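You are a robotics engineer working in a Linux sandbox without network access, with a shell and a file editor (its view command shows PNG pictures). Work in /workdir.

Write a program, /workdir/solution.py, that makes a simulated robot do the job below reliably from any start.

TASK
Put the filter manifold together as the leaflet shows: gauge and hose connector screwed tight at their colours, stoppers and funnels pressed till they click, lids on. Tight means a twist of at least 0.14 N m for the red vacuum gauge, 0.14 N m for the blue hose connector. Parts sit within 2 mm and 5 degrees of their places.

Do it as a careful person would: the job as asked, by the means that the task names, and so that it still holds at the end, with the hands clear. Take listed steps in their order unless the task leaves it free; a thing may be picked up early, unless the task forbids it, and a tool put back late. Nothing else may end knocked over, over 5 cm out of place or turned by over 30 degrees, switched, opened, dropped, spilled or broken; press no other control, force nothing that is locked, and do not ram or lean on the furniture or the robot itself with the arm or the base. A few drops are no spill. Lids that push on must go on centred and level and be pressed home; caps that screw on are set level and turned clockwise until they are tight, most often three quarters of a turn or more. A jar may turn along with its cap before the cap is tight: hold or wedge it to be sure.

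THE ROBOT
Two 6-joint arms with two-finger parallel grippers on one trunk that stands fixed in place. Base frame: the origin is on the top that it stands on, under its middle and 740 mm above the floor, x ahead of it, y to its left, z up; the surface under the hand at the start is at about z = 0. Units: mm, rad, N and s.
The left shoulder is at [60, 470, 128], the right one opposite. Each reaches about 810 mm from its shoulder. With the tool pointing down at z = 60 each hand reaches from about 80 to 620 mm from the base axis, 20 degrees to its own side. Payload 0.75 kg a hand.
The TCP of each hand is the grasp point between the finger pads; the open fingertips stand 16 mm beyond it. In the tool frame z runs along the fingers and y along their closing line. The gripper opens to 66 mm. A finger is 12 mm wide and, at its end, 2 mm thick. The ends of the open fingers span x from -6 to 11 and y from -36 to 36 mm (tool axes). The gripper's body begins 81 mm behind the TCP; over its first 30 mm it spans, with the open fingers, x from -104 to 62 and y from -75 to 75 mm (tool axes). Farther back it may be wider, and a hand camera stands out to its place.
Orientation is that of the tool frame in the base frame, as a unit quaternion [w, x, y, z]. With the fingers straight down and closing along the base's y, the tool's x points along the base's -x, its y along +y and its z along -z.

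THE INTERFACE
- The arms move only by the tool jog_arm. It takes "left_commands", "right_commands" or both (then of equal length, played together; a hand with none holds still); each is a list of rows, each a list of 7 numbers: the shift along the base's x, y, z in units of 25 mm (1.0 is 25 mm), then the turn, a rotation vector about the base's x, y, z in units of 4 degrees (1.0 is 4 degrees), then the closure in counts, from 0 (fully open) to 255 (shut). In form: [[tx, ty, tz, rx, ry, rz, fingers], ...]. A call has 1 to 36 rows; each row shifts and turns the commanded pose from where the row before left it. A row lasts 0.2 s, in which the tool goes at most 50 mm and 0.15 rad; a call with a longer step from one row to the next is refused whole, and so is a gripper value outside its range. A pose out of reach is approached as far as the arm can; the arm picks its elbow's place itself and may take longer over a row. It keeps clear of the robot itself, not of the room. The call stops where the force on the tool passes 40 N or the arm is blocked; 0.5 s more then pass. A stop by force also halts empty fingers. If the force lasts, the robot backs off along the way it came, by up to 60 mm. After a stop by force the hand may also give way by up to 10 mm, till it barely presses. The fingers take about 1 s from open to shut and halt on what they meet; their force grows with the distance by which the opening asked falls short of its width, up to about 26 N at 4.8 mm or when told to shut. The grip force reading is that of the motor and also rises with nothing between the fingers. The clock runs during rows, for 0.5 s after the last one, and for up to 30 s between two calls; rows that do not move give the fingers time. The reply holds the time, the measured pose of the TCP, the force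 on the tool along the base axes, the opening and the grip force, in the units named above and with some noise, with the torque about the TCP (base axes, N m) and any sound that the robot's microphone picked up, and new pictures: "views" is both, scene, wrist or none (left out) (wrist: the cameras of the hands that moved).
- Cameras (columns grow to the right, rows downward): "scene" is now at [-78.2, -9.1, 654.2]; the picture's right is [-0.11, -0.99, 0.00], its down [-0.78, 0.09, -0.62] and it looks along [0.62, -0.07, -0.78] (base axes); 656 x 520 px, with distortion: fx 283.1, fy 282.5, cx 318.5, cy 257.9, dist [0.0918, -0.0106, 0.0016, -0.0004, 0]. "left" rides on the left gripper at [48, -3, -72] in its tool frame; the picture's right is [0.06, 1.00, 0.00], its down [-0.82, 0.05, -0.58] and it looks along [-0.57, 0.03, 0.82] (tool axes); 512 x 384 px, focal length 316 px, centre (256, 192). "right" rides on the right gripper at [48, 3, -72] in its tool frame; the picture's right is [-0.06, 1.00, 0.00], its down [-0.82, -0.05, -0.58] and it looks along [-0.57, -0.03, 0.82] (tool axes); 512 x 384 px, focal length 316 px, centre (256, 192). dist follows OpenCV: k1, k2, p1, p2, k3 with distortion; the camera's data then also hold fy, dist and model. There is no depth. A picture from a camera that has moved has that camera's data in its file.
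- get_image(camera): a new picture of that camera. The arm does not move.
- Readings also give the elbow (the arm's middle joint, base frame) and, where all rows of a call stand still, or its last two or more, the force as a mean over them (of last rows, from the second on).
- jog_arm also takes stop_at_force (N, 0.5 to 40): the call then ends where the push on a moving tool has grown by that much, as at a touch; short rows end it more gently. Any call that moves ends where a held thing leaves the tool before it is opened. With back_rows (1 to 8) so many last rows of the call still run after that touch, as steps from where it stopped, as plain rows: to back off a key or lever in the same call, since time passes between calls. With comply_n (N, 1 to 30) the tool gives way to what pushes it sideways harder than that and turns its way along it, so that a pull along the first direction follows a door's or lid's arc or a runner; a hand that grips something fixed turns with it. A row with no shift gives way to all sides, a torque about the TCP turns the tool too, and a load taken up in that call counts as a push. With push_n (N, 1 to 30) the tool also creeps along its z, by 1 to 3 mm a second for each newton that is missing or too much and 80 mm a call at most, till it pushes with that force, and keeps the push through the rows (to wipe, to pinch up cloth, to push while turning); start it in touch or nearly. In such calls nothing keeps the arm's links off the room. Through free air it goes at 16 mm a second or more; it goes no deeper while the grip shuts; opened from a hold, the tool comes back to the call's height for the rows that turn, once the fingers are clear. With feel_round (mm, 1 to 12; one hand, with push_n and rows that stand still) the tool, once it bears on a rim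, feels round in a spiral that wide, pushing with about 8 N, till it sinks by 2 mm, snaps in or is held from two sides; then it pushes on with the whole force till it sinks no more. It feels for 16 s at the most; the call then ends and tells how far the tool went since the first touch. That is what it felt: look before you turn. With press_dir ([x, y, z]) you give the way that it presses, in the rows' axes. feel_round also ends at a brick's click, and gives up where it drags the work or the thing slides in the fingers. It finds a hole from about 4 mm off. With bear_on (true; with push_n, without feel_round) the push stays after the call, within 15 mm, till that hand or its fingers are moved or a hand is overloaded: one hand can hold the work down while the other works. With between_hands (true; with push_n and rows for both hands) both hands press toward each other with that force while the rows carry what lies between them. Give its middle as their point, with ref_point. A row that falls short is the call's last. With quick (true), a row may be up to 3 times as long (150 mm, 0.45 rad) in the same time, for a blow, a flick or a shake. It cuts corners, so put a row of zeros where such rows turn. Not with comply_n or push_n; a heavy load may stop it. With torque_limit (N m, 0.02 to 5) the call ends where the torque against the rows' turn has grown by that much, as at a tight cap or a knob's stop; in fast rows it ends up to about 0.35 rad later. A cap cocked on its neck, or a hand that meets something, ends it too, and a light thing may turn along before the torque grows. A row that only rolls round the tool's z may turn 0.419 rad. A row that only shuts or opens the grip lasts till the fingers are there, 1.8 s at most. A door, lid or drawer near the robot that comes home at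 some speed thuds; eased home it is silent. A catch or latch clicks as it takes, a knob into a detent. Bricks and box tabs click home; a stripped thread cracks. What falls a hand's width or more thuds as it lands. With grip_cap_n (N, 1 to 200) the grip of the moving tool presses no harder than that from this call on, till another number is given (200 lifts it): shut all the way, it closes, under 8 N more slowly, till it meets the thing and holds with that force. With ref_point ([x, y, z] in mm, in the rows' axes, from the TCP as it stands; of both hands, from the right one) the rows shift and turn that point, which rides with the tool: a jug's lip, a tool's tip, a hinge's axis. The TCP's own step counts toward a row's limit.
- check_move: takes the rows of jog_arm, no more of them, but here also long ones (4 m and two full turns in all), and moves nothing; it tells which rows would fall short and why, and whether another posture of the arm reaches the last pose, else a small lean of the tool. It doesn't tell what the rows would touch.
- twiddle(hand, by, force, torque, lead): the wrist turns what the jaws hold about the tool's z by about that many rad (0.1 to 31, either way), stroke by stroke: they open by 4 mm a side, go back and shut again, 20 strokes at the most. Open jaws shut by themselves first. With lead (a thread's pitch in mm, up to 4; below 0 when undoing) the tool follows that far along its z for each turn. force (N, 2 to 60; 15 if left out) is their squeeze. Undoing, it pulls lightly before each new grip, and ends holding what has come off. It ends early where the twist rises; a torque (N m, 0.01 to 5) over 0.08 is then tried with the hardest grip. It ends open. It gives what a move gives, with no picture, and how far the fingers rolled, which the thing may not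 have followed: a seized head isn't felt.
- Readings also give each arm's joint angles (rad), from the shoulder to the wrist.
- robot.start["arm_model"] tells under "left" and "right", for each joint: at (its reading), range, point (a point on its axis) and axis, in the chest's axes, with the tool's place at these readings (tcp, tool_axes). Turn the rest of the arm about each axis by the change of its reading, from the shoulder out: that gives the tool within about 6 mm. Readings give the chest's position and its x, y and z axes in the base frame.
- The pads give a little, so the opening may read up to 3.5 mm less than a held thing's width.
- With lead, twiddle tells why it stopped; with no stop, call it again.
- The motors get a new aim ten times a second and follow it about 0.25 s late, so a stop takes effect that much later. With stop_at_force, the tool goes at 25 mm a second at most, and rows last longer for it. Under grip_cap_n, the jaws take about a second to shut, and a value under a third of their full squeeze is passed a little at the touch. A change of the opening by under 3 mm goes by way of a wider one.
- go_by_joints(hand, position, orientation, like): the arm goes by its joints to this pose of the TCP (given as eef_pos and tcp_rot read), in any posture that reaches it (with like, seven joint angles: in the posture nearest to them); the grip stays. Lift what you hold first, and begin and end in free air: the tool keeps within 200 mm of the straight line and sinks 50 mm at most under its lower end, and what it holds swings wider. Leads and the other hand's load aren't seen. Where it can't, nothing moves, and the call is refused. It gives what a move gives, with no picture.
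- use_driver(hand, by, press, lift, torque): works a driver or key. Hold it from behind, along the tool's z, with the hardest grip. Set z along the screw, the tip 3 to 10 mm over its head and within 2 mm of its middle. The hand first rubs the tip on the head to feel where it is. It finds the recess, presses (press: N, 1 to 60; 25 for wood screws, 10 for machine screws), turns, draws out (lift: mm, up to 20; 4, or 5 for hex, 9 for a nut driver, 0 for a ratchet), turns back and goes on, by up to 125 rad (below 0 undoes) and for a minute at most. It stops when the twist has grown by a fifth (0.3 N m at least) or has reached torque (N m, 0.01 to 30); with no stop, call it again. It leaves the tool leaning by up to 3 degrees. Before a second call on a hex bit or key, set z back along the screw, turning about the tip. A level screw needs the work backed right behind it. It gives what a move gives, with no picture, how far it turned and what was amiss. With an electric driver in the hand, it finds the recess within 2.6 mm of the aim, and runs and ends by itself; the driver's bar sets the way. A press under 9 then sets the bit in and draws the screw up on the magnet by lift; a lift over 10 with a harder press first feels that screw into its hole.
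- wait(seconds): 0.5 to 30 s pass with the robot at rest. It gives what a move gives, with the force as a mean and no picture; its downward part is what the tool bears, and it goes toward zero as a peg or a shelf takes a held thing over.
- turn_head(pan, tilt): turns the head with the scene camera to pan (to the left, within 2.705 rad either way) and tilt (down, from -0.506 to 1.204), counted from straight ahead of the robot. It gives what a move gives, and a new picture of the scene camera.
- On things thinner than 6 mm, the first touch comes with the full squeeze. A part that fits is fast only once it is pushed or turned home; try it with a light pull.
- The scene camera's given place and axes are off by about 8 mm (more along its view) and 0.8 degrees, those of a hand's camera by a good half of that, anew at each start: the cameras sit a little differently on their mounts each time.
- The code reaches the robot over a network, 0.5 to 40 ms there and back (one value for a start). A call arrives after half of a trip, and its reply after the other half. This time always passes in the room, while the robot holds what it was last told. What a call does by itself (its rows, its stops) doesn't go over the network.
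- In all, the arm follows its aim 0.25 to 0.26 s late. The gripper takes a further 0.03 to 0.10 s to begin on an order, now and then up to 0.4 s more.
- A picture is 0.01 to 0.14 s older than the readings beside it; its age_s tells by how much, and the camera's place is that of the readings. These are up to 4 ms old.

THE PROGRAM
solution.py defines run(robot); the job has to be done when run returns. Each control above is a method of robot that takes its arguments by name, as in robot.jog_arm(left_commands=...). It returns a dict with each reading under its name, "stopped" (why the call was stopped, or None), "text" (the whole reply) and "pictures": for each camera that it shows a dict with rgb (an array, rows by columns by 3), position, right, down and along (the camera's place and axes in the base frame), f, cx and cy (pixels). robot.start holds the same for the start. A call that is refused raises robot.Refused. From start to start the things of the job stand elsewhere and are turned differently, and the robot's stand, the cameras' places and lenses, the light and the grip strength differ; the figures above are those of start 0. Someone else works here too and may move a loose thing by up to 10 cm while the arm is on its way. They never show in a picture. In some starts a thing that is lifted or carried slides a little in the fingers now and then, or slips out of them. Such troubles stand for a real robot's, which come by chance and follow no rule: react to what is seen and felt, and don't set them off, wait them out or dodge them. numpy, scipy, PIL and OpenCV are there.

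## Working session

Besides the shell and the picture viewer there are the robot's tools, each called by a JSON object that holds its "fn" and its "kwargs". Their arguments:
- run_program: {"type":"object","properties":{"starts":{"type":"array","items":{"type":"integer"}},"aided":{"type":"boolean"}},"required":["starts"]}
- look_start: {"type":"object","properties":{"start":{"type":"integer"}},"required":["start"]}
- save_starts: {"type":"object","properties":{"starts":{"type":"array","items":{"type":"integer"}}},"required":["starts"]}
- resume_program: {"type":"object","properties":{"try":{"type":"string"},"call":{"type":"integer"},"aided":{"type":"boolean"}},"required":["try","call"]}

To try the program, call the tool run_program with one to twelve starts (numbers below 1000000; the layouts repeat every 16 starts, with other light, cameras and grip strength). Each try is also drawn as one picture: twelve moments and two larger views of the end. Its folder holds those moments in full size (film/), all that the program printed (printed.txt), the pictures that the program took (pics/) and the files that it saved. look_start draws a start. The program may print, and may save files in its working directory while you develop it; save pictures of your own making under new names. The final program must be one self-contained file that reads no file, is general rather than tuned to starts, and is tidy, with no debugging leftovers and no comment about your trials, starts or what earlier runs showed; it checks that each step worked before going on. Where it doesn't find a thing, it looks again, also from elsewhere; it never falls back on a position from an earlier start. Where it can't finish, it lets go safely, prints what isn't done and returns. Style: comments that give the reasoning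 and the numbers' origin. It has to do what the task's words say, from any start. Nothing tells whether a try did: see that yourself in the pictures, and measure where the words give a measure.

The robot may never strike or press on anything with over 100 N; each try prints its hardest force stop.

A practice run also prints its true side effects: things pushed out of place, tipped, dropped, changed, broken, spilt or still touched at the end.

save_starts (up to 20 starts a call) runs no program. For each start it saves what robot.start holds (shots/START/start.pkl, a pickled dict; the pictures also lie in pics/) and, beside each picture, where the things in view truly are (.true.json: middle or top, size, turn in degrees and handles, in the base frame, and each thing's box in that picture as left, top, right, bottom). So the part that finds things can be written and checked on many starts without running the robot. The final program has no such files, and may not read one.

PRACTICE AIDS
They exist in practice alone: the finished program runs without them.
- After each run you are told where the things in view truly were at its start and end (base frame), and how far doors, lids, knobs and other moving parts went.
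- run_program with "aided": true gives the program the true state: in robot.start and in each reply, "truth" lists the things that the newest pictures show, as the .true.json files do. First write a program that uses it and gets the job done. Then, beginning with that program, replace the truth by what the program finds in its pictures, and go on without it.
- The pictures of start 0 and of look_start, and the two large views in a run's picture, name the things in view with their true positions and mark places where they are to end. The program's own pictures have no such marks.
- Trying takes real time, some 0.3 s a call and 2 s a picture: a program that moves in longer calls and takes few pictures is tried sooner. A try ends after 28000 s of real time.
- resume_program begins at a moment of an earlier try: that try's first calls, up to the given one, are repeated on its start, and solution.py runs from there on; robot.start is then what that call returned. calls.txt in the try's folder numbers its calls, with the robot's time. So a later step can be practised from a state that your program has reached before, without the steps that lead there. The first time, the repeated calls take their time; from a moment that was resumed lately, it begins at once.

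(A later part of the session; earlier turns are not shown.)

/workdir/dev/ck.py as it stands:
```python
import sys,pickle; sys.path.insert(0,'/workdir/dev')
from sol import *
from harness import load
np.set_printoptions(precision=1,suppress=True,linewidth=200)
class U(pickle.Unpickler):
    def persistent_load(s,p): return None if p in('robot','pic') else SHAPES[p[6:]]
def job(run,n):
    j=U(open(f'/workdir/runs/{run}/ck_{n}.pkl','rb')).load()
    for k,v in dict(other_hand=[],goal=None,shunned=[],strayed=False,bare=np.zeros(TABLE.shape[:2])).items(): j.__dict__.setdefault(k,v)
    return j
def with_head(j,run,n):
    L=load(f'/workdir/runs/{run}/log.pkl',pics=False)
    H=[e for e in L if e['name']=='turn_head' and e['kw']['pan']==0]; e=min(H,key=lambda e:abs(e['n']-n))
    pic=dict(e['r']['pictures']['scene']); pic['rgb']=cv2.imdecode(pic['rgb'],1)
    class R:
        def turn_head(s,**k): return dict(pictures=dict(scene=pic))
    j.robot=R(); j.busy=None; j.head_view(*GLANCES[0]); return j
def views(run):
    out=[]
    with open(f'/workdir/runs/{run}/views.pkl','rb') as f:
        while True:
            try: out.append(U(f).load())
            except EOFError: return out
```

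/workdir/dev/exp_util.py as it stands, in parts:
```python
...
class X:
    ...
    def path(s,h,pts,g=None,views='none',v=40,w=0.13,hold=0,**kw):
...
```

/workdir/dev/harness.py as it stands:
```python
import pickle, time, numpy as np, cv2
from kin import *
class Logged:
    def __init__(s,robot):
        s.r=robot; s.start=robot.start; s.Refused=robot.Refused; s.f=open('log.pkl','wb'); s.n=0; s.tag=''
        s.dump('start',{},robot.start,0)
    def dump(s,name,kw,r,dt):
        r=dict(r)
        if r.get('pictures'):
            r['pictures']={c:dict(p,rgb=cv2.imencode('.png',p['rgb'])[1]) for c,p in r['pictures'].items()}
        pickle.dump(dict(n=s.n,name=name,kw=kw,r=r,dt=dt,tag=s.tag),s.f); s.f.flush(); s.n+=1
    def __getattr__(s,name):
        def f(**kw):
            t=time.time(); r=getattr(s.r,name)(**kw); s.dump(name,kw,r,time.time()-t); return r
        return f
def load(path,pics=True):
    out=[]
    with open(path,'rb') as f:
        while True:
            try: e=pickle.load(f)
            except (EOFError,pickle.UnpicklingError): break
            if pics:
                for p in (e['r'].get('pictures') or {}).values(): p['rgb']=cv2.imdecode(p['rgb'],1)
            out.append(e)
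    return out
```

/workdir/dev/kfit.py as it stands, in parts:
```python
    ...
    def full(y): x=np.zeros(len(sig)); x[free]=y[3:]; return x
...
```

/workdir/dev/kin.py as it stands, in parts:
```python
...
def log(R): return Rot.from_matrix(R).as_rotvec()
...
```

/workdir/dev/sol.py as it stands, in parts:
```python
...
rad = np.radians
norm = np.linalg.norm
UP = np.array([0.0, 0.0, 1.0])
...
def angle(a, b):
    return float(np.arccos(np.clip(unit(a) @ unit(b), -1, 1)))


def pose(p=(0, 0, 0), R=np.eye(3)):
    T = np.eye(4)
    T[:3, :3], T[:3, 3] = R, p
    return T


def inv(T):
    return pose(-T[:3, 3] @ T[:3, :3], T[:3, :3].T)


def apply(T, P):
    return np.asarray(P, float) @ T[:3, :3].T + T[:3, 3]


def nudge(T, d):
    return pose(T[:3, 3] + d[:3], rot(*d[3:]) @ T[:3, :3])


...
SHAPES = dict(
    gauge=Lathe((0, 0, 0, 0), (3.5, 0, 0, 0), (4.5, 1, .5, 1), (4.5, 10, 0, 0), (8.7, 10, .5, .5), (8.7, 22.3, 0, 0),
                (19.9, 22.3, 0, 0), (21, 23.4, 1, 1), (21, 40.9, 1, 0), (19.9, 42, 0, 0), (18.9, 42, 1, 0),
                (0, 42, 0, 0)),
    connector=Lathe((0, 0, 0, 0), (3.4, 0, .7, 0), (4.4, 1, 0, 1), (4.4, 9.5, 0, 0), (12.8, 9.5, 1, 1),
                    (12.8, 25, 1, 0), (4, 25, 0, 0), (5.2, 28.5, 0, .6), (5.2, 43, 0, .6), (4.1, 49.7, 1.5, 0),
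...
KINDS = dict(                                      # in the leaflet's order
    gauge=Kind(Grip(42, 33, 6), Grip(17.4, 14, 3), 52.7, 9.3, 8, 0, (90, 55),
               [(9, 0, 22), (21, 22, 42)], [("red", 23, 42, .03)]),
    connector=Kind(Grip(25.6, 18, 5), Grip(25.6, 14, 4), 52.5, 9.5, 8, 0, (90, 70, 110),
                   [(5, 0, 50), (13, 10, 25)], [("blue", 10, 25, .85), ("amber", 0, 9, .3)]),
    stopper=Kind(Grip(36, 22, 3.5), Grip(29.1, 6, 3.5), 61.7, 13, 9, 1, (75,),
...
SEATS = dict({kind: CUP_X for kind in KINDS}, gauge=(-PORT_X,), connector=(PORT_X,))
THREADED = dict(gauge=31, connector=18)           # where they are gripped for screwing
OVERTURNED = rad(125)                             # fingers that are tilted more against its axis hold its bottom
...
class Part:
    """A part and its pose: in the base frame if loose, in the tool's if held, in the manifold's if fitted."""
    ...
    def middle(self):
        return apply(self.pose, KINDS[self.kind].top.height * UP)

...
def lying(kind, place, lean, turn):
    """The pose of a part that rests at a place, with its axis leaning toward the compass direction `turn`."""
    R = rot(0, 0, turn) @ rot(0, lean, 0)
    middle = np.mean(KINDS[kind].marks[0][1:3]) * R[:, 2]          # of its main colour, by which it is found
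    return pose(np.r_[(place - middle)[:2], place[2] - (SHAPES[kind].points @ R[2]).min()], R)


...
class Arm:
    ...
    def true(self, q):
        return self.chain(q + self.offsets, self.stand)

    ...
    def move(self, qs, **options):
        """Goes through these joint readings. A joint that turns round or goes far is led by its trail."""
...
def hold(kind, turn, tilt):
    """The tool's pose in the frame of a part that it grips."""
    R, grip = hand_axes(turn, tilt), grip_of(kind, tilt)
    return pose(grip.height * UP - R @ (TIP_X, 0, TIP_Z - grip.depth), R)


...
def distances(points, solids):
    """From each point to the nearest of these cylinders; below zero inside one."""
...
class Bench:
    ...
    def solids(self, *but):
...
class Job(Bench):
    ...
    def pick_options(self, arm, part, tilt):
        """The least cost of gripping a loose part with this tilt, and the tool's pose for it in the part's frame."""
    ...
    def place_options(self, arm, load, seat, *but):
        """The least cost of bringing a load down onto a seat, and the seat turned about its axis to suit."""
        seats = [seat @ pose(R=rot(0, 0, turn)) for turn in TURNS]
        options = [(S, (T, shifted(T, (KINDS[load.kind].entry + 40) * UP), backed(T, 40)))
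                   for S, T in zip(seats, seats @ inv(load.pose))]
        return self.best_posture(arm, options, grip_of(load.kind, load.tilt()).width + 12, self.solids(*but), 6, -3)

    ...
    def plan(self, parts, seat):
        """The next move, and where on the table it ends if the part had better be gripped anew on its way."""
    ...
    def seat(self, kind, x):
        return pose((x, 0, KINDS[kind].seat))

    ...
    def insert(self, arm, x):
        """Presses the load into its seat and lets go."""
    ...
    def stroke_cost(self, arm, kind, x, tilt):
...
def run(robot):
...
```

```bash
cd /workdir; cat > dev/layouts.py <<'E'
import sys,glob,os,json,pickle; sys.path.insert(0,'/workdir/dev')
from harness import load
import numpy as np
NAMES={'filter base':'base','glass frit':'frit','funnel lid':'lid','blue stopper':'stopper','filter funnel':'funnel','steel manifold':'manifold'}
def kind(n): return NAMES.get(n) or ('gauge' if 'gauge' in n else 'connector' if 'connector' in n else n)
def layouts():
    out={}
    for s in range(32):
        for f in glob.glob(f'/workdir/shots/{s}/pics/*.true.json'):
            T=json.load(open(f)); T=T if isinstance(T,list) else T.get('things',T)
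            for t in T:
                L=out.setdefault(s%16,[])
                if not any(kind(t['name'])==k and np.linalg.norm(np.array(t['centre'])-u['centre'])<25 for k,u in L): L.append((kind(t['name']),t))
    for d in sorted(glob.glob('/workdir/runs/0[12]*')):
        s=int(d.split('start')[1])
        if not os.path.exists(d+'/log.pkl') or d.split('/')[-1][:3] not in('017','020'): continue
        for e in load(d+'/log.pkl',pics=False):
            if e['n']>21: break
            for t in e['r'].get('truth') or []:
                L=out[s%16]
                if not any(kind(t['name'])==k and np.linalg.norm(np.array(t['centre'])-u['centre'])<25 for k,u in L): L.append((kind(t['name']),t))
    return out
if __name__=='__main__':
    O=layouts(); pickle.dump(O,open('/workdir/tmp/layouts.pkl','wb'))
    import cv2
    im=np.full((800,1400,3),255,np.uint8); col=dict(base=(120,120,120),frit=(0,160,0),lid=(0,0,0),stopper=(255,0,0),funnel=(0,140,255),gauge=(0,0,255),connector=(255,0,255))
    for s,L in O.items():
        P=[(k,t) for k,t in L if k in col]; m=1e9
        for i,(k,t) in enumerate(P):
            cv2.circle(im,(int(700-t['centre'][1]),int(740-t['centre'][0])),int(min(t['size'][:2])/2),col[k],1+(t['tilt']>20))
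            for k2,u in P[:i]: 
                g=np.linalg.norm(np.array(t['centre'][:2])-u['centre'][:2])-max(t['size'][:2])/2-max(u['size'][:2])/2
                if g<m: m=g; pr=(k,k2)
        print(s,len(P),'min gap %.0f'%m,pr,[(k,t['tilt']) for k,t in P if t['tilt']>20])
    for y in(470,-470): cv2.circle(im,(700-y,680),65,(0,0,0),3)
    cv2.circle(im,(700,740),30,(0,0,0),3); cv2.imwrite('/workdir/tmp/a.png',im)
E
python dev/layouts.py
```

```text
0 15 min gap 33 ('lid', 'lid') [('base', 60)]
1 15 min gap 28 ('lid', 'lid') []
2 15 min gap 28 ('lid', 'lid') []
3 15 min gap 22 ('stopper', 'frit') []
4 15 min gap 27 ('lid', 'lid') []
5 16 min gap 11 ('base', 'frit') [('base', 60)]
6 16 min gap 28 ('lid', 'lid') []
7 16 min gap 27 ('base', 'frit') [('gauge', 90)]
8 15 min gap 22 ('frit', 'base') []
9 15 min gap 28 ('lid', 'lid') []
10 15 min gap 28 ('lid', 'lid') []
11 16 min gap 21 ('stopper', 'frit') []
12 15 min gap 28 ('funnel', 'lid') []
13 15 min gap 28 ('lid', 'lid') []
14 15 min gap 28 ('lid', 'lid') [('stopper', 73)]
15 15 min gap 28 ('lid', 'lid') []
```

View /workdir/tmp/a.png

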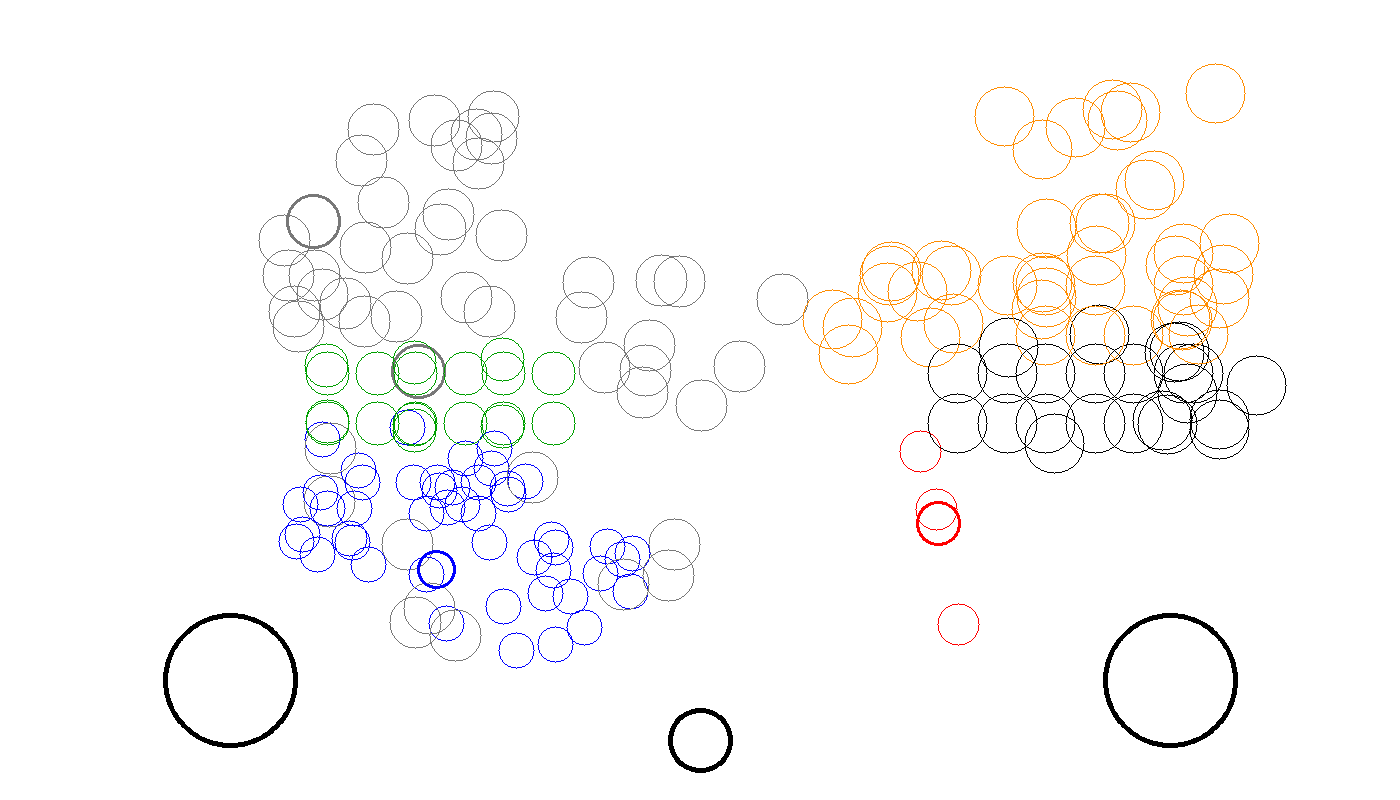

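```bash
cd /workdir; cat > dev/t_mc.py <<'E'
import sys,glob,os,time,copy; sys.path.insert(0,'/workdir/dev')
from ck import *
O=pickle.load(open('/workdir/tmp/layouts.pkl','rb')); pool={}
for L in O.values():
    for k,t in L: pool.setdefault(k,[]).append(np.array(t['centre'][:2]))
runs=sorted(glob.glob('/workdir/runs/020_*'))
for seed in range(int(sys.argv[1]),int(sys.argv[2])):
    rng=np.random.default_rng(seed); d=runs[seed%12]; run=os.path.basename(d); n=min(int(f.split("_")[-1][:-4]) for f in glob.glob(d+"/ck_*"))
    j=with_head(job(run,n),run,n); j.head_view=lambda *a: None; j.latched={}; t0=time.time()
    j.calibration.manifold=nudge(j.calibration.manifold,np.r_[rng.uniform(-15,15,2),0,0,0,rng.uniform(-.15,.15)]); M=j.calibration.manifold
    j.loose=[]
    for k in KINDS:
        for x in SEATS[k]:
            for _ in range(500):
                p=np.array([rng.uniform(110,330),rng.uniform(-500,-130)]) if k in THREADED else pool[k][rng.integers(len(pool[k]))]+rng.uniform(-1,1,2)*(3 if k=='frit' else 20)
                lean=rad(rng.choice(KINDS[k].leans)) if KINDS[k].leans and k!='lid' and rng.random()<dict(gauge=.25,connector=.35,funnel=.01).get(k,.06) else 0
                part=Part(k,lying(k,np.r_[p,12 if k=='frit' else 3],lean,rng.uniform(0,7)))
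                if distances(apply(part.pose,SHAPES[k].points),j.solids()[1:]).min()>13: break
            j.loose.append(part)
    out=[]
    for k in KINDS:
        xs=list(SEATS[k])
        while xs:
            src=np.mean([p.middle() for p in j.loose if p.kind==k],0); x=max(xs,key=lambda x:norm(apply(M,(x,0,0))-src)); xs.remove(x)
            for hop in range(5):
                parts=[p for p in j.loose if p.kind==k]; seat=M@j.seat(k,x)
                try: move,rest=j.plan(parts,seat)
                except Trouble:
                    out.append('FAIL %s x%.0f %s'%(k,x,[(tuple(p.middle()[:2].round().astype(int).tolist()),round(np.degrees(angle(p.pose[:3,2],UP)))) for p in parts])); pickle.dump((run,n,M,j.loose+parts[:1],j.fitted,k,x),open(f'/workdir/tmp/mc_{seed}_{k}.pkl','wb')); break
                c=j.pick_options(*move)[0]; j.loose.remove(move.part)
                if rest is None:
                    c2=j.place_options(move.arm,Part(k,inv(hold(k,0,move.tilt))),seat)[0]
                    if c+c2>8 or abs(move.tilt)>OVERTURNED: out.append('%s %s%.0f %.0f+%.0f@%s'%(k,move.arm.side[0],np.degrees(move.tilt),c,c2,move.part.middle()[:2].round().astype(int).tolist()))
                    break
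                out.append('relay %s'%k); j.loose.append(Part(k,rest))
            else: out.append('LOOP '+k); j.loose.pop()
            j.fitted[k,x]=Part(k,j.seat(k,x))
            if k in THREADED:
                c=min(j.stroke_cost(a,k,x,t) for a in j.arms for t in rad([0,7,11,15,20,25]))
                if c>6: out.append('screw %s %.0f'%(k,c))
    print(seed,run[9:],'%.0fs'%(time.time()-t0),' | '.join(out),flush=True)
E
export OMP_NUM_THREADS=1 OPENBLAS_NUM_THREADS=1; (timeout 540 python dev/t_mc.py 0 30 > tmp/o1.txt 2>&1 & timeout 540 python dev/t_mc.py 30 60 > tmp/o2.txt 2>&1; wait); cat tmp/o1.txt tmp/o2.txt | cut -c1-220
```

```text
0 80 7s 
1 81 24s relay connector | relay base
2 83 6s 
3 84 7s 
4 86 4s 
5 87 9s 
6 88 6s 
7 89 21s relay connector | relay base | relay frit
8 91 6s 
9 92 5s 
10 94 11s 
11 95 23s relay connector
12 80 5s 
13 81 6s relay base
14 83 6s 
15 84 7s 
16 86 32s relay connector
17 87 9s 
18 88 27s relay connector
19 89 7s relay base
20 91 12s 
21 92 7s 
22 94 9s 
23 95 8s 
24 80 5s 
25 81 10s relay base | relay frit
26 83 6s 
27 84 6s 
28 86 10s 
29 87 5s 
30 88 7s 
31 89 13s relay stopper | relay stopper | relay base | relay frit | relay frit
32 91 23s relay connector
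33 92 7s 
34 94 8s 
35 95 10s 
36 80 21s relay connector
37 81 21s relay connector
38 83 20s relay connector
39 84 20s relay connector
40 86 5s 
41 87 6s 
42 88 6s 
43 89 20s relay base | relay base | relay frit
44 91 7s 
45 92 11s 
46 94 6s 
47 95 11s 
48 80 6s 
49 81 11s relay base
50 83 23s relay connector
51 84 35s relay gauge
52 86 31s relay connector
53 87 6s 
54 88 7s 
55 89 10s relay base | relay base | relay frit
56 91 26s relay gauge
57 92 12s 
58 94 29s relay connector
59 95 7s 
```

```bash
cd /workdir; python dev/build.py final && python -m pyflakes solution.py 2>&1 | head; awk 'length>120' solution.py | wc -l; wc solution.py; python dev/build.py dev; df -h /workdir | tail -1
```

```text
python3.13: No module named pyflakes
9
 1811 12700 94731 solution.py
/dev/vda        252G  5.8G   76G   8% /
```

{"fn": "run_program", "kwargs": {"starts": [96,97,98,100,101,102,103,104,105,106,109,110], "aided": true}}

```text
start 96: the program ran to its end; ended at 1444 s after 647 calls; force stops 0; side effects: none; picture: runs/021_start96/film.png
truly, at the start (base frame, mm): steel manifold middle [336.0, -79.0, 38.0], turned -89.0 degrees; filter base middle [519.0, 387.0, 16.0], turned 92.0 degrees; glass frit middle [367.0, 323.0, 17.0], turned -90.0 degrees; funnel lid middle [367.0, -307.0, 19.0], turned -90.0 degrees; filter base middle [505.0, 199.0, 25.0], turned -52.0 degrees; glass frit middle [367.0, 235.0, 17.0], turned -90.0 degrees; funnel lid middle [406.0, -399.0, 19.0], turned 123.0 degrees; filter base middle [196.0, 26.0, 25.0], turned -180.0 degrees; glass frit middle [367.0, 147.0, 17.0], turned -90.0 degrees; funnel lid middle [367.0, -483.0, 19.0], turned -90.0 degrees; blue stopper middle [301.0, 378.0, 15.0], turned -84.0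 degrees; filter funnel middle [465.0, -252.0, 43.0], turned 51.0 degrees; blue stopper middle [236.0, 238.0, 16.0], turned 36.0 degrees; filter funnel middle [613.0, -375.0, 39.0], turned -40.0 degrees; blue stopper middle [144.0, 130.0, 13.0], turned -47.0 degrees; filter funnel middle [647.0, -516.0, 39.0], turned -58.0 degrees
truly, at the end (base frame, mm): steel manifold middle [334.0, -78.0, 38.0], turned -89.0 degrees; filter base middle [332.0, 4.0, 85.0], turned 72.0 degrees; glass frit middle [332.0, 4.0, 111.0], turned -135.0 degrees; funnel lid middle [333.0, -77.0, 186.0], turned -148.0 degrees; filter base middle [334.0, -78.0, 85.0], turned -96.0 degrees; glass frit middle [334.0, -78.0, 111.0], turned -148.0 degrees; funnel lid middle [332.0, 5.0, 186.0], turned 139.0 degrees; filter base middle [336.0, -160.0, 85.0], turned 152.0 degrees; glass frit middle [335.0, -160.0, 111.0], turned 7.0 degrees; funnel lid middle [336.0, -160.0, 186.0], turned -52.0 degrees; blue stopper middle [334.0, -78.0, 74.0], turned 148.0 degrees; filter funnel middle [334.0, -78.0, 142.0], turned 71.0 degrees; blue stopper middle [332.0, 4.0, 74.0], turned 136.0 degrees; filter funnel middle [336.0, -160.0, 142.0], turned -8.0 degrees; blue stopper middle [335.0, -160.0, 74.0], turned -75.0 degrees; filter funnel middle [332.0, 4.0, 142.0], turned 2.0 degrees
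The manifold is assembled.

start 97: the program ran to its end; ended at 1893 s after 853 calls; force stops 0; side effects: none; picture: runs/021_start97/film.png
truly, at the start (base frame, mm): steel manifold middle [303.0, -147.0, 38.0], turned -8.0 degrees; filter base middle [624.0, 207.0, 25.0], turned -164.0 degrees; glass frit middle [367.0, 323.0, 17.0], turned -90.0 degrees; funnel lid middle [367.0, -307.0, 19.0], turned -90.0 degrees; filter base middle [610.0, 327.0, 25.0], turned -101.0 degrees; glass frit middle [367.0, 235.0, 17.0], turned -90.0 degrees; funnel lid middle [367.0, -395.0, 19.0], turned -90.0 degrees; filter base middle [335.0, -1.0, 25.0], turned -24.0 degrees; glass frit middle [367.0, 147.0, 17.0], turned -90.0 degrees; funnel lid middle [355.0, -556.0, 16.0], turned 89.0 degrees; blue stopper middle [233.0, 253.0, 15.0], turned -165.0 degrees; filter funnel middle [455.0, -307.0, 45.0], turned -90.0 degrees; blue stopper middle [183.0, 166.0, 13.0], turned 134.0 degrees; filter funnel middle [517.0, -405.0, 42.0], turned 13.0 degrees; blue stopper middle [187.0, 68.0, 13.0], turned -61.0 degrees; filter funnel middle [628.0, -430.0, 39.0], turned -12.0 degrees
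truly, at the end (base frame, mm): steel manifold middle [302.0, -151.0, 38.0], turned -10.0 degrees; funnel lid middle [221.0, -137.0, 186.0], turned -54.0 degrees; funnel lid middle [303.0, -152.0, 186.0], turned -84.0 degrees; funnel lid middle [383.0, -165.0, 186.0], turned 117.0 degrees; filter funnel middle [222.0, -137.0, 142.0], turned -46.0 degrees; filter funnel middle [303.0, -152.0, 142.0], turned 54.0 degrees; filter funnel middle [383.0, -165.0, 142.0], turned -151.0 degrees; red vacuum gauge middle [167.0, -128.0, 73.0], turned -26.0 degrees; blue coupling middle [236.0, -642.0, 14.0], turned -119.0 degrees; red coupling middle [236.0, -595.0, 14.0], turned -121.0 degrees; yellow coupling middle [236.0, -689.0, 14.0], turned -109.0 degrees; red coupling middle [250.0, 522.0, 14.0], turned 51.0 degrees; blue hose middle [416.0, -641.0, 10.0]; red hose middle [416.0, -594.0, 10.0]; yellow hose middle [416.0, -688.0, 10.0]; right hose board middle [417.0, -641.0, 3.0], turned 0.0 degrees
Trying again: stopped in row 11 (right hand): the held thing left the tool; the commanded pose is now the measured one
Trying again: the fingers missed the lid
Trying again: the lid is not where it was
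Trying again: the fingers missed the lid
Trying again: stopped in row 34 (right hand): the held thing left the tool; the commanded pose is now the measured one
The manifold is assembled.

start 98: the program ran to its end; ended at 1673 s after 763 calls; force stops 0; side effects: none; picture: runs/021_start98/film.png
truly, at the start (base frame, mm): steel manifold middle [267.0, -24.0, 38.0], turned 175.0 degrees; filter base middle [419.0, 336.0, 31.0], turned 29.0 degrees; glass frit middle [319.0, 373.0, 17.0], turned -92.0 degrees; funnel lid middle [317.0, -257.0, 19.0], turned -90.0 degrees; filter base middle [526.0, 252.0, 25.0], turned -171.0 degrees; glass frit middle [316.0, 286.0, 17.0], turned -92.0 degrees; funnel lid middle [317.0, -345.0, 19.0], turned -90.0 degrees; filter base middle [373.0, 96.0, 25.0], turned -98.0 degrees; glass frit middle [314.0, 198.0, 17.0], turned -92.0 degrees; funnel lid middle [320.0, -462.0, 19.0], turned -90.0 degrees; blue stopper middle [186.0, 383.0, 16.0], turned 25.0 degrees; filter funnel middle [386.0, -148.0, 39.0], turned -96.0 degrees; blue stopper middle [117.0, 254.0, 13.0], turned 101.0 degrees; filter funnel middle [458.0, -342.0, 43.0], turned -7.0 degrees; blue stopper middle [227.0, 222.0, 19.0], turned -15.0 degrees; filter funnel middle [405.0, -433.0, 45.0], turned -90.0 degrees
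truly, at the end (base frame, mm): steel manifold middle [267.0, -26.0, 38.0], turned 174.0 degrees; filter base middle [185.0, -17.0, 85.0], turned -53.0 degrees; glass frit middle [185.0, -17.0, 111.0], turned -145.0 degrees; funnel lid middle [186.0, -18.0, 186.0], turned -98.0 degrees; filter base middle [348.0, -34.0, 85.0], turned 155.0 degrees; glass frit middle [267.0, -26.0, 111.0], turned -110.0 degrees; funnel lid middle [267.0, -26.0, 186.0], turned -37.0 degrees; filter base middle [267.0, -26.0, 85.0], turned -103.0 degrees; glass frit middle [348.0, -35.0, 111.0], turned -53.0 degrees; funnel lid middle [348.0, -34.0, 186.0], turned -21.0 degrees; filter funnel middle [185.0, -17.0, 142.0], turned -57.0 degrees; blue stopper middle [267.0, -26.0, 74.0], turned 126.0 degrees; filter funnel middle [348.0, -34.0, 142.0], turned 30.0 degrees; blue stopper middle [348.0, -34.0, 74.0], turned 26.0 degrees; filter funnel middle [267.0, -26.0, 142.0], turned 38.0 degrees; red vacuum gauge middle [403.0, -39.0, 73.0], turned 26.0 degrees
Trying again: the connector misses its seat
Trying again: the connector misses its seat
Trying again: out of reach
Trying again: the funnel is not where it was
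The manifold is assembled.

start 100: the program ran to its end; ended at 1444 s after 642 calls; force stops 0; side effects: none; picture: runs/021_start100/film.png
truly, at the start (base frame, mm): steel manifold middle [329.0, -116.0, 38.0], turned 24.0 degrees; filter base middle [465.0, 386.0, 25.0], turned -176.0 degrees; glass frit middle [367.0, 323.0, 17.0], turned -90.0 degrees; funnel lid middle [367.0, -307.0, 19.0], turned -90.0 degrees; filter base middle [595.0, 244.0, 25.0], turned -88.0 degrees; glass frit middle [367.0, 235.0, 17.0], turned -90.0 degrees; funnel lid middle [367.0, -395.0, 19.0], turned -90.0 degrees; filter base middle [348.0, 58.0, 25.0], turned 56.0 degrees; glass frit middle [367.0, 147.0, 17.0], turned -90.0 degrees; funnel lid middle [389.0, -479.0, 19.0], turned -96.0 degrees; blue stopper middle [202.0, 351.0, 13.0], turned 149.0 degrees; filter funnel middle [455.0, -307.0, 45.0], turned -90.0 degrees; blue stopper middle [292.0, 206.0, 19.0], turned -104.0 degrees; filter funnel middle [517.0, -399.0, 43.0], turned -118.0 degrees; blue stopper middle [167.0, 100.0, 13.0], turned -131.0 degrees; filter funnel middle [497.0, -529.0, 42.0], turned -91.0 degrees
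truly, at the end (base frame, mm): steel manifold middle [330.0, -119.0, 38.0], turned 23.0 degrees; filter base middle [405.0, -86.0, 85.0], turned -105.0 degrees; glass frit middle [405.0, -86.0, 111.0], turned -6.0 degrees; funnel lid middle [255.0, -151.0, 186.0], turned -50.0 degrees; filter base middle [330.0, -119.0, 85.0], turned -109.0 degrees; glass frit middle [329.0, -119.0, 111.0], turned -5.0 degrees; funnel lid middle [330.0, -119.0, 186.0], turned -52.0 degrees; funnel lid middle [406.0, -87.0, 186.0], turned -43.0 degrees; blue stopper middle [405.0, -86.0, 74.0], turned -141.0 degrees; filter funnel middle [255.0, -151.0, 142.0], turned -52.0 degrees; blue stopper middle [330.0, -119.0, 74.0], turned -4.0 degrees; filter funnel middle [405.0, -86.0, 142.0], turned -83.0 degrees; blue stopper middle [255.0, -151.0, 74.0], turned -146.0 degrees; filter funnel middle [330.0, -119.0, 142.0], turned -21.0 degrees; red vacuum gauge middle [204.0, -173.0, 73.0], turned -145.0 degrees; blue hose connector middle [456.0, -64.0, 77.0], turned 11.0 degrees
The manifold is assembled.

start 101: the program ran to its end; ended at 1554 s after 661 calls; force stops 0; side effects: none; picture: runs/021_start101/film.png
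truly, at the start (base frame, mm): steel manifold middle [277.0, -27.0, 38.0], turned -87.0 degrees; filter base middle [580.0, 339.0, 25.0], turned -10.0 degrees; glass frit middle [317.0, 373.0, 17.0], turned -90.0 degrees; funnel lid middle [317.0, -257.0, 19.0], turned -90.0 degrees; filter base middle [118.0, 285.0, 25.0], turned 75.0 degrees; glass frit middle [310.0, 286.0, 17.0], turned -90.0 degrees; funnel lid middle [297.0, -354.0, 19.0], turned -91.0 degrees; filter base middle [369.0, 282.0, 22.0], turned 90.0 degrees; glass frit middle [317.0, 197.0, 17.0], turned -90.0 degrees; funnel lid middle [317.0, -433.0, 19.0], turned -90.0 degrees; blue stopper middle [206.0, 398.0, 19.0], turned -95.0 degrees; filter funnel middle [403.0, -230.0, 45.0], turned 10.0 degrees; blue stopper middle [258.0, 263.0, 19.0], turned 2.0 degrees; filter funnel middle [405.0, -345.0, 45.0], turned -90.0 degrees; blue stopper middle [96.0, 145.0, 13.0], turned -46.0 degrees; filter funnel middle [434.0, -487.0, 42.0], turned -161.0 degrees
truly, at the end (base frame, mm): steel manifold middle [276.0, -27.0, 38.0], turned -88.0 degrees; funnel lid middle [272.0, 55.0, 186.0], turned -101.0 degrees; funnel lid middle [280.0, -110.0, 186.0], turned -74.0 degrees; funnel lid middle [277.0, -27.0, 186.0], turned -41.0 degrees; filter funnel middle [273.0, 55.0, 142.0], turned 27.0 degrees; blue stopper middle [276.0, -27.0, 74.0], turned -9.0 degrees; filter funnel middle [276.0, -27.0, 142.0], turned -166.0 degrees; blue stopper middle [280.0, -109.0, 74.0], turned 62.0 degrees; filter funnel middle [280.0, -109.0, 142.0], turned -99.0 degrees; red vacuum gauge middle [270.0, 110.0, 73.0], turned -10.0 degrees; blue hose connector middle [282.0, -164.0, 77.0], turned -160.0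 degrees; yellow coupling middle [200.0, -632.0, 14.0], turned -126.0 degrees; yellow hose middle [380.0, -632.0, 10.0]; red hose middle [380.0, 572.0, 10.0]; blue coupling middle [200.0, -585.0, 14.0], turned -126.0 degrees; blue hose middle [380.0, -585.0, 10.0]
Trying again: the stopper is not where it was
The manifold is assembled.

start 102: the program ran to its end; ended at 2917 s after 1066 calls; force stops 0; side effects: none; picture: runs/021_start102/film.png
truly, at the start (base frame, mm): steel manifold middle [336.0, -68.0, 38.0], turned -173.0 degrees; filter base middle [196.0, 293.0, 25.0], turned -111.0 degrees; glass frit middle [375.0, 374.0, 17.0], turned -88.0 degrees; funnel lid middle [367.0, -257.0, 19.0], turned -90.0 degrees; filter base middle [493.0, 335.0, 31.0], turned 102.0 degrees; glass frit middle [378.0, 286.0, 17.0], turned -88.0 degrees; funnel lid middle [367.0, -345.0, 19.0], turned -90.0 degrees; filter base middle [500.0, 416.0, 31.0], turned -114.0 degrees; glass frit middle [381.0, 198.0, 17.0], turned -88.0 degrees; funnel lid middle [388.0, -474.0, 19.0], turned 18.0 degrees; blue stopper middle [270.0, 342.0, 19.0], turned 123.0 degrees; filter funnel middle [624.0, -304.0, 39.0], turned 116.0 degrees; blue stopper middle [272.0, 209.0, 19.0], turned 17.0 degrees; filter funnel middle [455.0, -345.0, 45.0], turned -90.0 degrees; blue stopper middle [181.0, 78.0, 13.0], turned -144.0 degrees; filter funnel middle [631.0, -412.0, 39.0], turned -54.0 degrees
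truly, at the end (base frame, mm): steel manifold middle [335.0, -72.0, 38.0], turned -174.0 degrees; filter base middle [335.0, -72.0, 85.0], turned -153.0 degrees; glass frit middle [417.0, -64.0, 111.0], turned 120.0 degrees; funnel lid middle [255.0, -81.0, 186.0], turned -70.0 degrees; glass frit middle [336.0, -72.0, 111.0], turned -165.0 degrees; funnel lid middle [417.0, -64.0, 186.0], turned -25.0 degrees; filter base middle [417.0, -64.0, 85.0], turned -96.0 degrees; funnel lid middle [336.0, -72.0, 186.0], turned 83.0 degrees; filter funnel middle [417.0, -64.0, 142.0], turned 65.0 degrees; blue stopper middle [254.0, -80.0, 74.0], turned -51.0 degrees; filter funnel middle [254.0, -80.0, 142.0], turned -37.0 degrees; filter funnel middle [335.0, -72.0, 142.0], turned -22.0 degrees; red vacuum gauge middle [472.0, -58.0, 73.0], turned -113.0 degrees; blue hose connector middle [199.0, -86.0, 77.0], turned 150.0 degrees; yellow coupling middle [250.0, -632.0, 14.0], turned -126.0 degrees; blue coupling middle [250.0, -585.0, 14.0], turned -126.0 degrees
Trying again: the fingers missed the gauge
Trying again: stopped in row 7 (left hand): the held thing left the tool; the commanded pose is now the measured one
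Trying again: the base is not where it was
Trying again: no way to grip a base
Trying again: the base is not where it was
Trying again: the base is not where it was
Trying again: the base is not where it was
Trying again: no way to grip a base
Trying again: the funnel misses its seat
The manifold is assembled.

start 103: the program ran to its end; ended at 1612 s after 736 calls; force stops 0; side effects: none; picture: runs/021_start103/film.png
truly, at the start (base frame, mm): steel manifold middle [336.0, -61.0, 38.0], turned 18.0 degrees; filter base middle [620.0, 267.0, 25.0], turned -43.0 degrees; glass frit middle [367.0, 373.0, 17.0], turned -90.0 degrees; funnel lid middle [367.0, -257.0, 19.0], turned -90.0 degrees; filter base middle [465.0, 412.0, 31.0], turned -127.0 degrees; glass frit middle [367.0, 285.0, 17.0], turned -90.0 degrees; funnel lid middle [367.0, -345.0, 19.0], turned -90.0 degrees; filter base middle [292.0, 370.0, 31.0], turned 78.0 degrees; glass frit middle [367.0, 197.0, 17.0], turned -90.0 degrees; funnel lid middle [367.0, -433.0, 19.0], turned -90.0 degrees; blue stopper middle [198.0, 404.0, 13.0], turned 99.0 degrees; filter funnel middle [449.0, -217.0, 45.0], turned 8.0 degrees; blue stopper middle [166.0, 274.0, 13.0], turned 143.0 degrees; filter funnel middle [512.0, -345.0, 43.0], turned 126.0 degrees; blue stopper middle [258.0, 222.0, 19.0], turned -56.0 degrees; filter funnel middle [475.0, -474.0, 43.0], turned -92.0 degrees
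truly, at the end (base frame, mm): steel manifold middle [336.0, -76.0, 38.0], turned 13.0 degrees; glass frit middle [416.0, -58.0, 111.0], turned -18.0 degrees; funnel lid middle [416.0, -57.0, 186.0], turned -32.0 degrees; filter base middle [416.0, -58.0, 85.0], turned -54.0 degrees; glass frit middle [336.0, -76.0, 111.0], turned -167.0 degrees; funnel lid middle [337.0, -77.0, 186.0], turned 59.0 degrees; filter base middle [336.0, -76.0, 85.0], turned -118.0 degrees; funnel lid middle [255.0, -94.0, 186.0], turned -48.0 degrees; blue stopper middle [256.0, -94.0, 74.0], turned 179.0 degrees; filter funnel middle [256.0, -95.0, 142.0], turned 38.0 degrees; blue stopper middle [336.0, -76.0, 74.0], turned 172.0 degrees; filter funnel middle [336.0, -76.0, 142.0], turned 158.0 degrees; blue stopper middle [416.0, -58.0, 74.0], turned 48.0 degrees; filter funnel middle [416.0, -58.0, 142.0], turned -19.0 degrees; red vacuum gauge middle [202.0, -107.0, 73.0], turned 54.0 degrees; blue hose connector middle [469.0, -46.0, 77.0], turned 137.0 degrees
The manifold is assembled.

start 104: the program ran to its end; ended at 1572 s after 699 calls; force stops 0; side effects: none; picture: runs/021_start104/film.png
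truly, at the start (base frame, mm): steel manifold middle [330.0, -30.0, 38.0], turned -90.0 degrees; filter base middle [429.0, 406.0, 31.0], turned -179.0 degrees; glass frit middle [367.0, 373.0, 17.0], turned -90.0 degrees; funnel lid middle [367.0, -257.0, 19.0], turned -90.0 degrees; filter base middle [441.0, -82.0, 25.0], turned 15.0 degrees; glass frit middle [367.0, 285.0, 17.0], turned -90.0 degrees; funnel lid middle [367.0, -345.0, 19.0], turned -90.0 degrees; filter base middle [443.0, 234.0, 31.0], turned -171.0 degrees; glass frit middle [367.0, 197.0, 17.0], turned -90.0 degrees; funnel lid middle [367.0, -433.0, 19.0], turned -90.0 degrees; blue stopper middle [232.0, 346.0, 15.0], turned -83.0 degrees; filter funnel middle [465.0, -189.0, 42.0], turned -41.0 degrees; blue stopper middle [250.0, 261.0, 19.0], turned 118.0 degrees; filter funnel middle [591.0, -343.0, 39.0], turned 152.0 degrees; blue stopper middle [194.0, 93.0, 13.0], turned -138.0 degrees; filter funnel middle [486.0, -483.0, 42.0], turned 82.0 degrees
truly, at the end (base frame, mm): steel manifold middle [329.0, -30.0, 38.0], turned -90.0 degrees; funnel lid middle [329.0, -113.0, 186.0], turned -76.0 degrees; funnel lid middle [329.0, 51.0, 186.0], turned 59.0 degrees; funnel lid middle [329.0, -30.0, 186.0], turned -32.0 degrees; blue stopper middle [330.0, 52.0, 74.0], turned -84.0 degrees; filter funnel middle [329.0, -30.0, 142.0], turned -27.0 degrees; blue stopper middle [329.0, -30.0, 74.0], turned 93.0 degrees; filter funnel middle [330.0, 52.0, 142.0], turned -150.0 degrees; blue stopper middle [329.0, -112.0, 74.0], turned -168.0 degrees; filter funnel middle [329.0, -112.0, 142.0], turned 142.0 degrees; red vacuum gauge middle [330.0, 107.0, 73.0], turned 2.0 degrees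; blue hose connector middle [329.0, -167.0, 77.0], turned 179.0 degrees; yellow coupling middle [250.0, -632.0, 14.0], turned -126.0 degrees; blue coupling middle [250.0, -585.0, 14.0], turned -126.0 degrees; red coupling middle [250.0, 572.0, 14.0], turned 51.0 degrees; red coupling middle [250.0, -538.0, 14.0], turned -126.0 degrees
Trying again: the base is not where it was
The manifold is assembled.

start 105: the program ran to its end; ended at 1476 s after 691 calls; force stops 0; side effects: none; picture: runs/021_start105/film.png
truly, at the start (base frame, mm): steel manifold middle [340.0, -172.0, 38.0], turned 3.0 degrees; filter base middle [460.0, 39.0, 25.0], turned 165.0 degrees; glass frit middle [367.0, 323.0, 17.0], turned -90.0 degrees; funnel lid middle [367.0, -307.0, 19.0], turned -90.0 degrees; filter base middle [482.0, 293.0, 31.0], turned 39.0 degrees; glass frit middle [367.0, 235.0, 17.0], turned -90.0 degrees; funnel lid middle [367.0, -395.0, 19.0], turned -90.0 degrees; filter base middle [374.0, -39.0, 25.0], turned 45.0 degrees; glass frit middle [367.0, 147.0, 17.0], turned -90.0 degrees; funnel lid middle [367.0, -483.0, 19.0], turned -90.0 degrees; blue stopper middle [176.0, 332.0, 13.0], turned 35.0 degrees; filter funnel middle [455.0, -307.0, 45.0], turned -90.0 degrees; blue stopper middle [259.0, 175.0, 19.0], turned 6.0 degrees; filter funnel middle [560.0, -454.0, 39.0], turned -145.0 degrees; blue stopper middle [149.0, 70.0, 13.0], turned 67.0 degrees; filter funnel middle [466.0, -523.0, 45.0], turned -104.0 degrees
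truly, at the end (base frame, mm): steel manifold middle [339.0, -174.0, 38.0], turned 3.0 degrees; glass frit middle [422.0, -170.0, 111.0], turned 167.0 degrees; funnel lid middle [421.0, -169.0, 186.0], turned -133.0 degrees; funnel lid middle [258.0, -179.0, 186.0], turned -43.0 degrees; funnel lid middle [339.0, -175.0, 186.0], turned -43.0 degrees; blue stopper middle [257.0, -178.0, 74.0], turned -145.0 degrees; filter funnel middle [422.0, -170.0, 142.0], turned -72.0 degrees; blue stopper middle [339.0, -174.0, 74.0], turned -53.0 degrees; filter funnel middle [340.0, -174.0, 142.0], turned -99.0 degrees; blue stopper middle [421.0, -170.0, 74.0], turned 39.0 degrees; filter funnel middle [258.0, -178.0, 142.0], turned -50.0 degrees; red vacuum gauge middle [203.0, -180.0, 73.0], turned -24.0 degrees; blue coupling middle [250.0, -635.0, 14.0], turned -126.0 degrees; red coupling middle [250.0, -588.0, 14.0], turned -126.0 degrees; yellow coupling middle [250.0, -682.0, 14.0], turned -126.0 degrees; red coupling middle [250.0, 522.0, 14.0], turned 51.0 degrees
The manifold is assembled.

start 106: the program ran to its end; ended at 1634 s after 729 calls; force stops 0; side effects: none; picture: runs/021_start106/film.png
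truly, at the start (base frame, mm): steel manifold middle [330.0, -80.0, 38.0], turned -90.0 degrees; filter base middle [606.0, 224.0, 25.0], turned 157.0 degrees; glass frit middle [367.0, 323.0, 17.0], turned -90.0 degrees; funnel lid middle [367.0, -307.0, 19.0], turned -90.0 degrees; filter base middle [459.0, 21.0, 25.0], turned 152.0 degrees; glass frit middle [367.0, 235.0, 17.0], turned -90.0 degrees; funnel lid middle [367.0, -395.0, 19.0], turned -90.0 degrees; filter base middle [132.0, 271.0, 25.0], turned 127.0 degrees; glass frit middle [367.0, 147.0, 17.0], turned -90.0 degrees; funnel lid middle [367.0, -483.0, 19.0], turned -90.0 degrees; blue stopper middle [258.0, 287.0, 19.0], turned 0.0 degrees; filter funnel middle [470.0, -241.0, 42.0], turned 88.0 degrees; blue stopper middle [252.0, 193.0, 19.0], turned -22.0 degrees; filter funnel middle [455.0, -395.0, 45.0], turned -90.0 degrees; blue stopper middle [170.0, 147.0, 13.0], turned 12.0 degrees; filter funnel middle [620.0, -417.0, 39.0], turned 75.0 degrees
truly, at the end (base frame, mm): steel manifold middle [325.0, -81.0, 38.0], turned -91.0 degrees; filter base middle [324.0, -82.0, 85.0], turned 126.0 degrees; glass frit middle [327.0, 0.0, 111.0], turned -138.0 degrees; funnel lid middle [327.0, 0.0, 186.0], turned -16.0 degrees; filter base middle [323.0, -164.0, 85.0], turned 142.0 degrees; glass frit middle [324.0, -82.0, 111.0], turned -150.0 degrees; funnel lid middle [322.0, -163.0, 186.0], turned -59.0 degrees; filter base middle [327.0, 0.0, 85.0], turned 140.0 degrees; funnel lid middle [325.0, -83.0, 186.0], turned 13.0 degrees; blue stopper middle [327.0, 1.0, 74.0], turned -17.0 degrees; filter funnel middle [327.0, 0.0, 142.0], turned 102.0 degrees; blue stopper middle [325.0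, -81.0, 74.0], turned -68.0 degrees; filter funnel middle [324.0, -82.0, 142.0], turned -30.0 degrees; blue stopper middle [323.0, -163.0, 74.0], turned -21.0 degrees; filter funnel middle [323.0, -164.0, 142.0], turned 134.0 degrees; red vacuum gauge middle [328.0, 56.0, 73.0], turned 96.0 degrees
Trying again: the base is not where it was
Trying again: the base is not where it was
Trying again: the base is not where it was
Trying again: the base is not where it was
Trying again: the base is not where it was
Trying again: the base is not where it was
The manifold is assembled.

start 109: the program ran to its end; ended at 1527 s after 678 calls; force stops 0; side effects: none; picture: runs/021_start109/film.png
truly, at the start (base frame, mm): steel manifold middle [330.0, -115.0, 38.0], turned 21.0 degrees; filter base middle [437.0, 355.0, 31.0], turned -82.0 degrees; glass frit middle [367.0, 323.0, 17.0], turned -90.0 degrees; funnel lid middle [367.0, -307.0, 19.0], turned -90.0 degrees; filter base middle [602.0, 209.0, 25.0], turned -13.0 degrees; glass frit middle [367.0, 235.0, 17.0], turned -90.0 degrees; funnel lid middle [367.0, -395.0, 19.0], turned -90.0 degrees; filter base middle [370.0, 55.0, 25.0], turned -92.0 degrees; glass frit middle [367.0, 147.0, 17.0], turned -90.0 degrees; funnel lid middle [321.0, -519.0, 19.0], turned -101.0 degrees; blue stopper middle [198.0, 348.0, 13.0], turned 176.0 degrees; filter funnel middle [455.0, -307.0, 45.0], turned -90.0 degrees; blue stopper middle [253.0, 248.0, 19.0], turned 169.0 degrees; filter funnel middle [455.0, -395.0, 45.0], turned -90.0 degrees; blue stopper middle [193.0, 145.0, 13.0], turned 176.0 degrees; filter funnel middle [420.0, -482.0, 45.0], turned -150.0 degrees
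truly, at the end (base frame, mm): steel manifold middle [331.0, -119.0, 38.0], turned 21.0 degrees; filter base middle [331.0, -119.0, 85.0], turned -5.0 degrees; glass frit middle [408.0, -90.0, 111.0], turned -23.0 degrees; funnel lid middle [409.0, -90.0, 186.0], turned -69.0 degrees; filter base middle [407.0, -90.0, 85.0], turned 9.0 degrees; glass frit middle [331.0, -119.0, 111.0], turned 4.0 degrees; funnel lid middle [331.0, -120.0, 186.0], turned -55.0 degrees; funnel lid middle [254.0, -148.0, 186.0], turned -36.0 degrees; blue stopper middle [407.0, -90.0, 74.0], turned -119.0 degrees; filter funnel middle [254.0, -149.0, 142.0], turned -54.0 degrees; blue stopper middle [331.0, -119.0, 74.0], turned -91.0 degrees; filter funnel middle [331.0, -119.0, 142.0], turned -57.0 degrees; filter funnel middle [408.0, -90.0, 142.0], turned -102.0 degrees; red vacuum gauge middle [203.0, -168.0, 73.0], turned 3.0 degrees; blue hose connector middle [459.0, -71.0, 77.0], turned -37.0 degrees; blue coupling middle [250.0, -635.0, 14.0], turned -126.0 degrees
Trying again: the base is not where it was
The manifold is assembled.

start 110: the program ran to its end; ended at 1633 s after 673 calls; force stops 0; side effects: none; picture: runs/021_start110/film.png
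truly, at the start (base frame, mm): steel manifold middle [286.0, -32.0, 38.0], turned -90.0 degrees; filter base middle [423.0, 119.0, 25.0], turned 54.0 degrees; glass frit middle [317.0, 373.0, 17.0], turned -90.0 degrees; funnel lid middle [317.0, -257.0, 19.0], turned -90.0 degrees; filter base middle [429.0, 211.0, 31.0], turned 48.0 degrees; glass frit middle [317.0, 285.0, 17.0], turned -90.0 degrees; funnel lid middle [317.0, -345.0, 19.0], turned -90.0 degrees; filter base middle [156.0, 77.0, 25.0], turned -134.0 degrees; glass frit middle [317.0, 197.0, 17.0], turned -90.0 degrees; funnel lid middle [316.0, -467.0, 19.0], turned -22.0 degrees; blue stopper middle [236.0, 400.0, 19.0], turned -11.0 degrees; filter funnel middle [413.0, -151.0, 39.0], turned -166.0 degrees; blue stopper middle [170.0, 264.0, 15.0], turned -40.0 degrees; filter funnel middle [431.0, -341.0, 45.0], turned -108.0 degrees; blue stopper middle [89.0, 184.0, 13.0], turned -113.0 degrees; filter funnel middle [421.0, -480.0, 44.0], turned -142.0 degrees
truly, at the end (base frame, mm): steel manifold middle [285.0, -32.0, 38.0], turned -90.0 degrees; funnel lid middle [286.0, 50.0, 186.0], turned -103.0 degrees; funnel lid middle [285.0, -32.0, 186.0], turned -48.0 degrees; funnel lid middle [286.0, -114.0, 186.0], turned 40.0 degrees; blue stopper middle [286.0, -114.0, 74.0], turned 35.0 degrees; filter funnel middle [285.0, -32.0, 142.0], turned 119.0 degrees; blue stopper middle [285.0, -32.0, 74.0], turned 49.0 degrees; filter funnel middle [285.0, 50.0, 142.0], turned -66.0 degrees; blue stopper middle [285.0, 50.0, 74.0], turned 40.0 degrees; filter funnel middle [286.0, -114.0, 142.0], turned -72.0 degrees; red vacuum gauge middle [284.0, 105.0, 73.0], turned -177.0 degrees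; blue hose connector middle [286.0, -169.0, 77.0], turned -118.0 degrees; yellow coupling middle [200.0, -632.0, 14.0], turned -126.0 degrees; yellow hose middle [380.0, -632.0, 10.0]; blue coupling middle [200.0, -585.0, 14.0], turned -126.0 degrees; blue hose middle [380.0, -585.0, 10.0]
Trying again: stopped in row 7 (right hand): the held thing left the tool; the commanded pose is now the measured one
The manifold is assembled.
```

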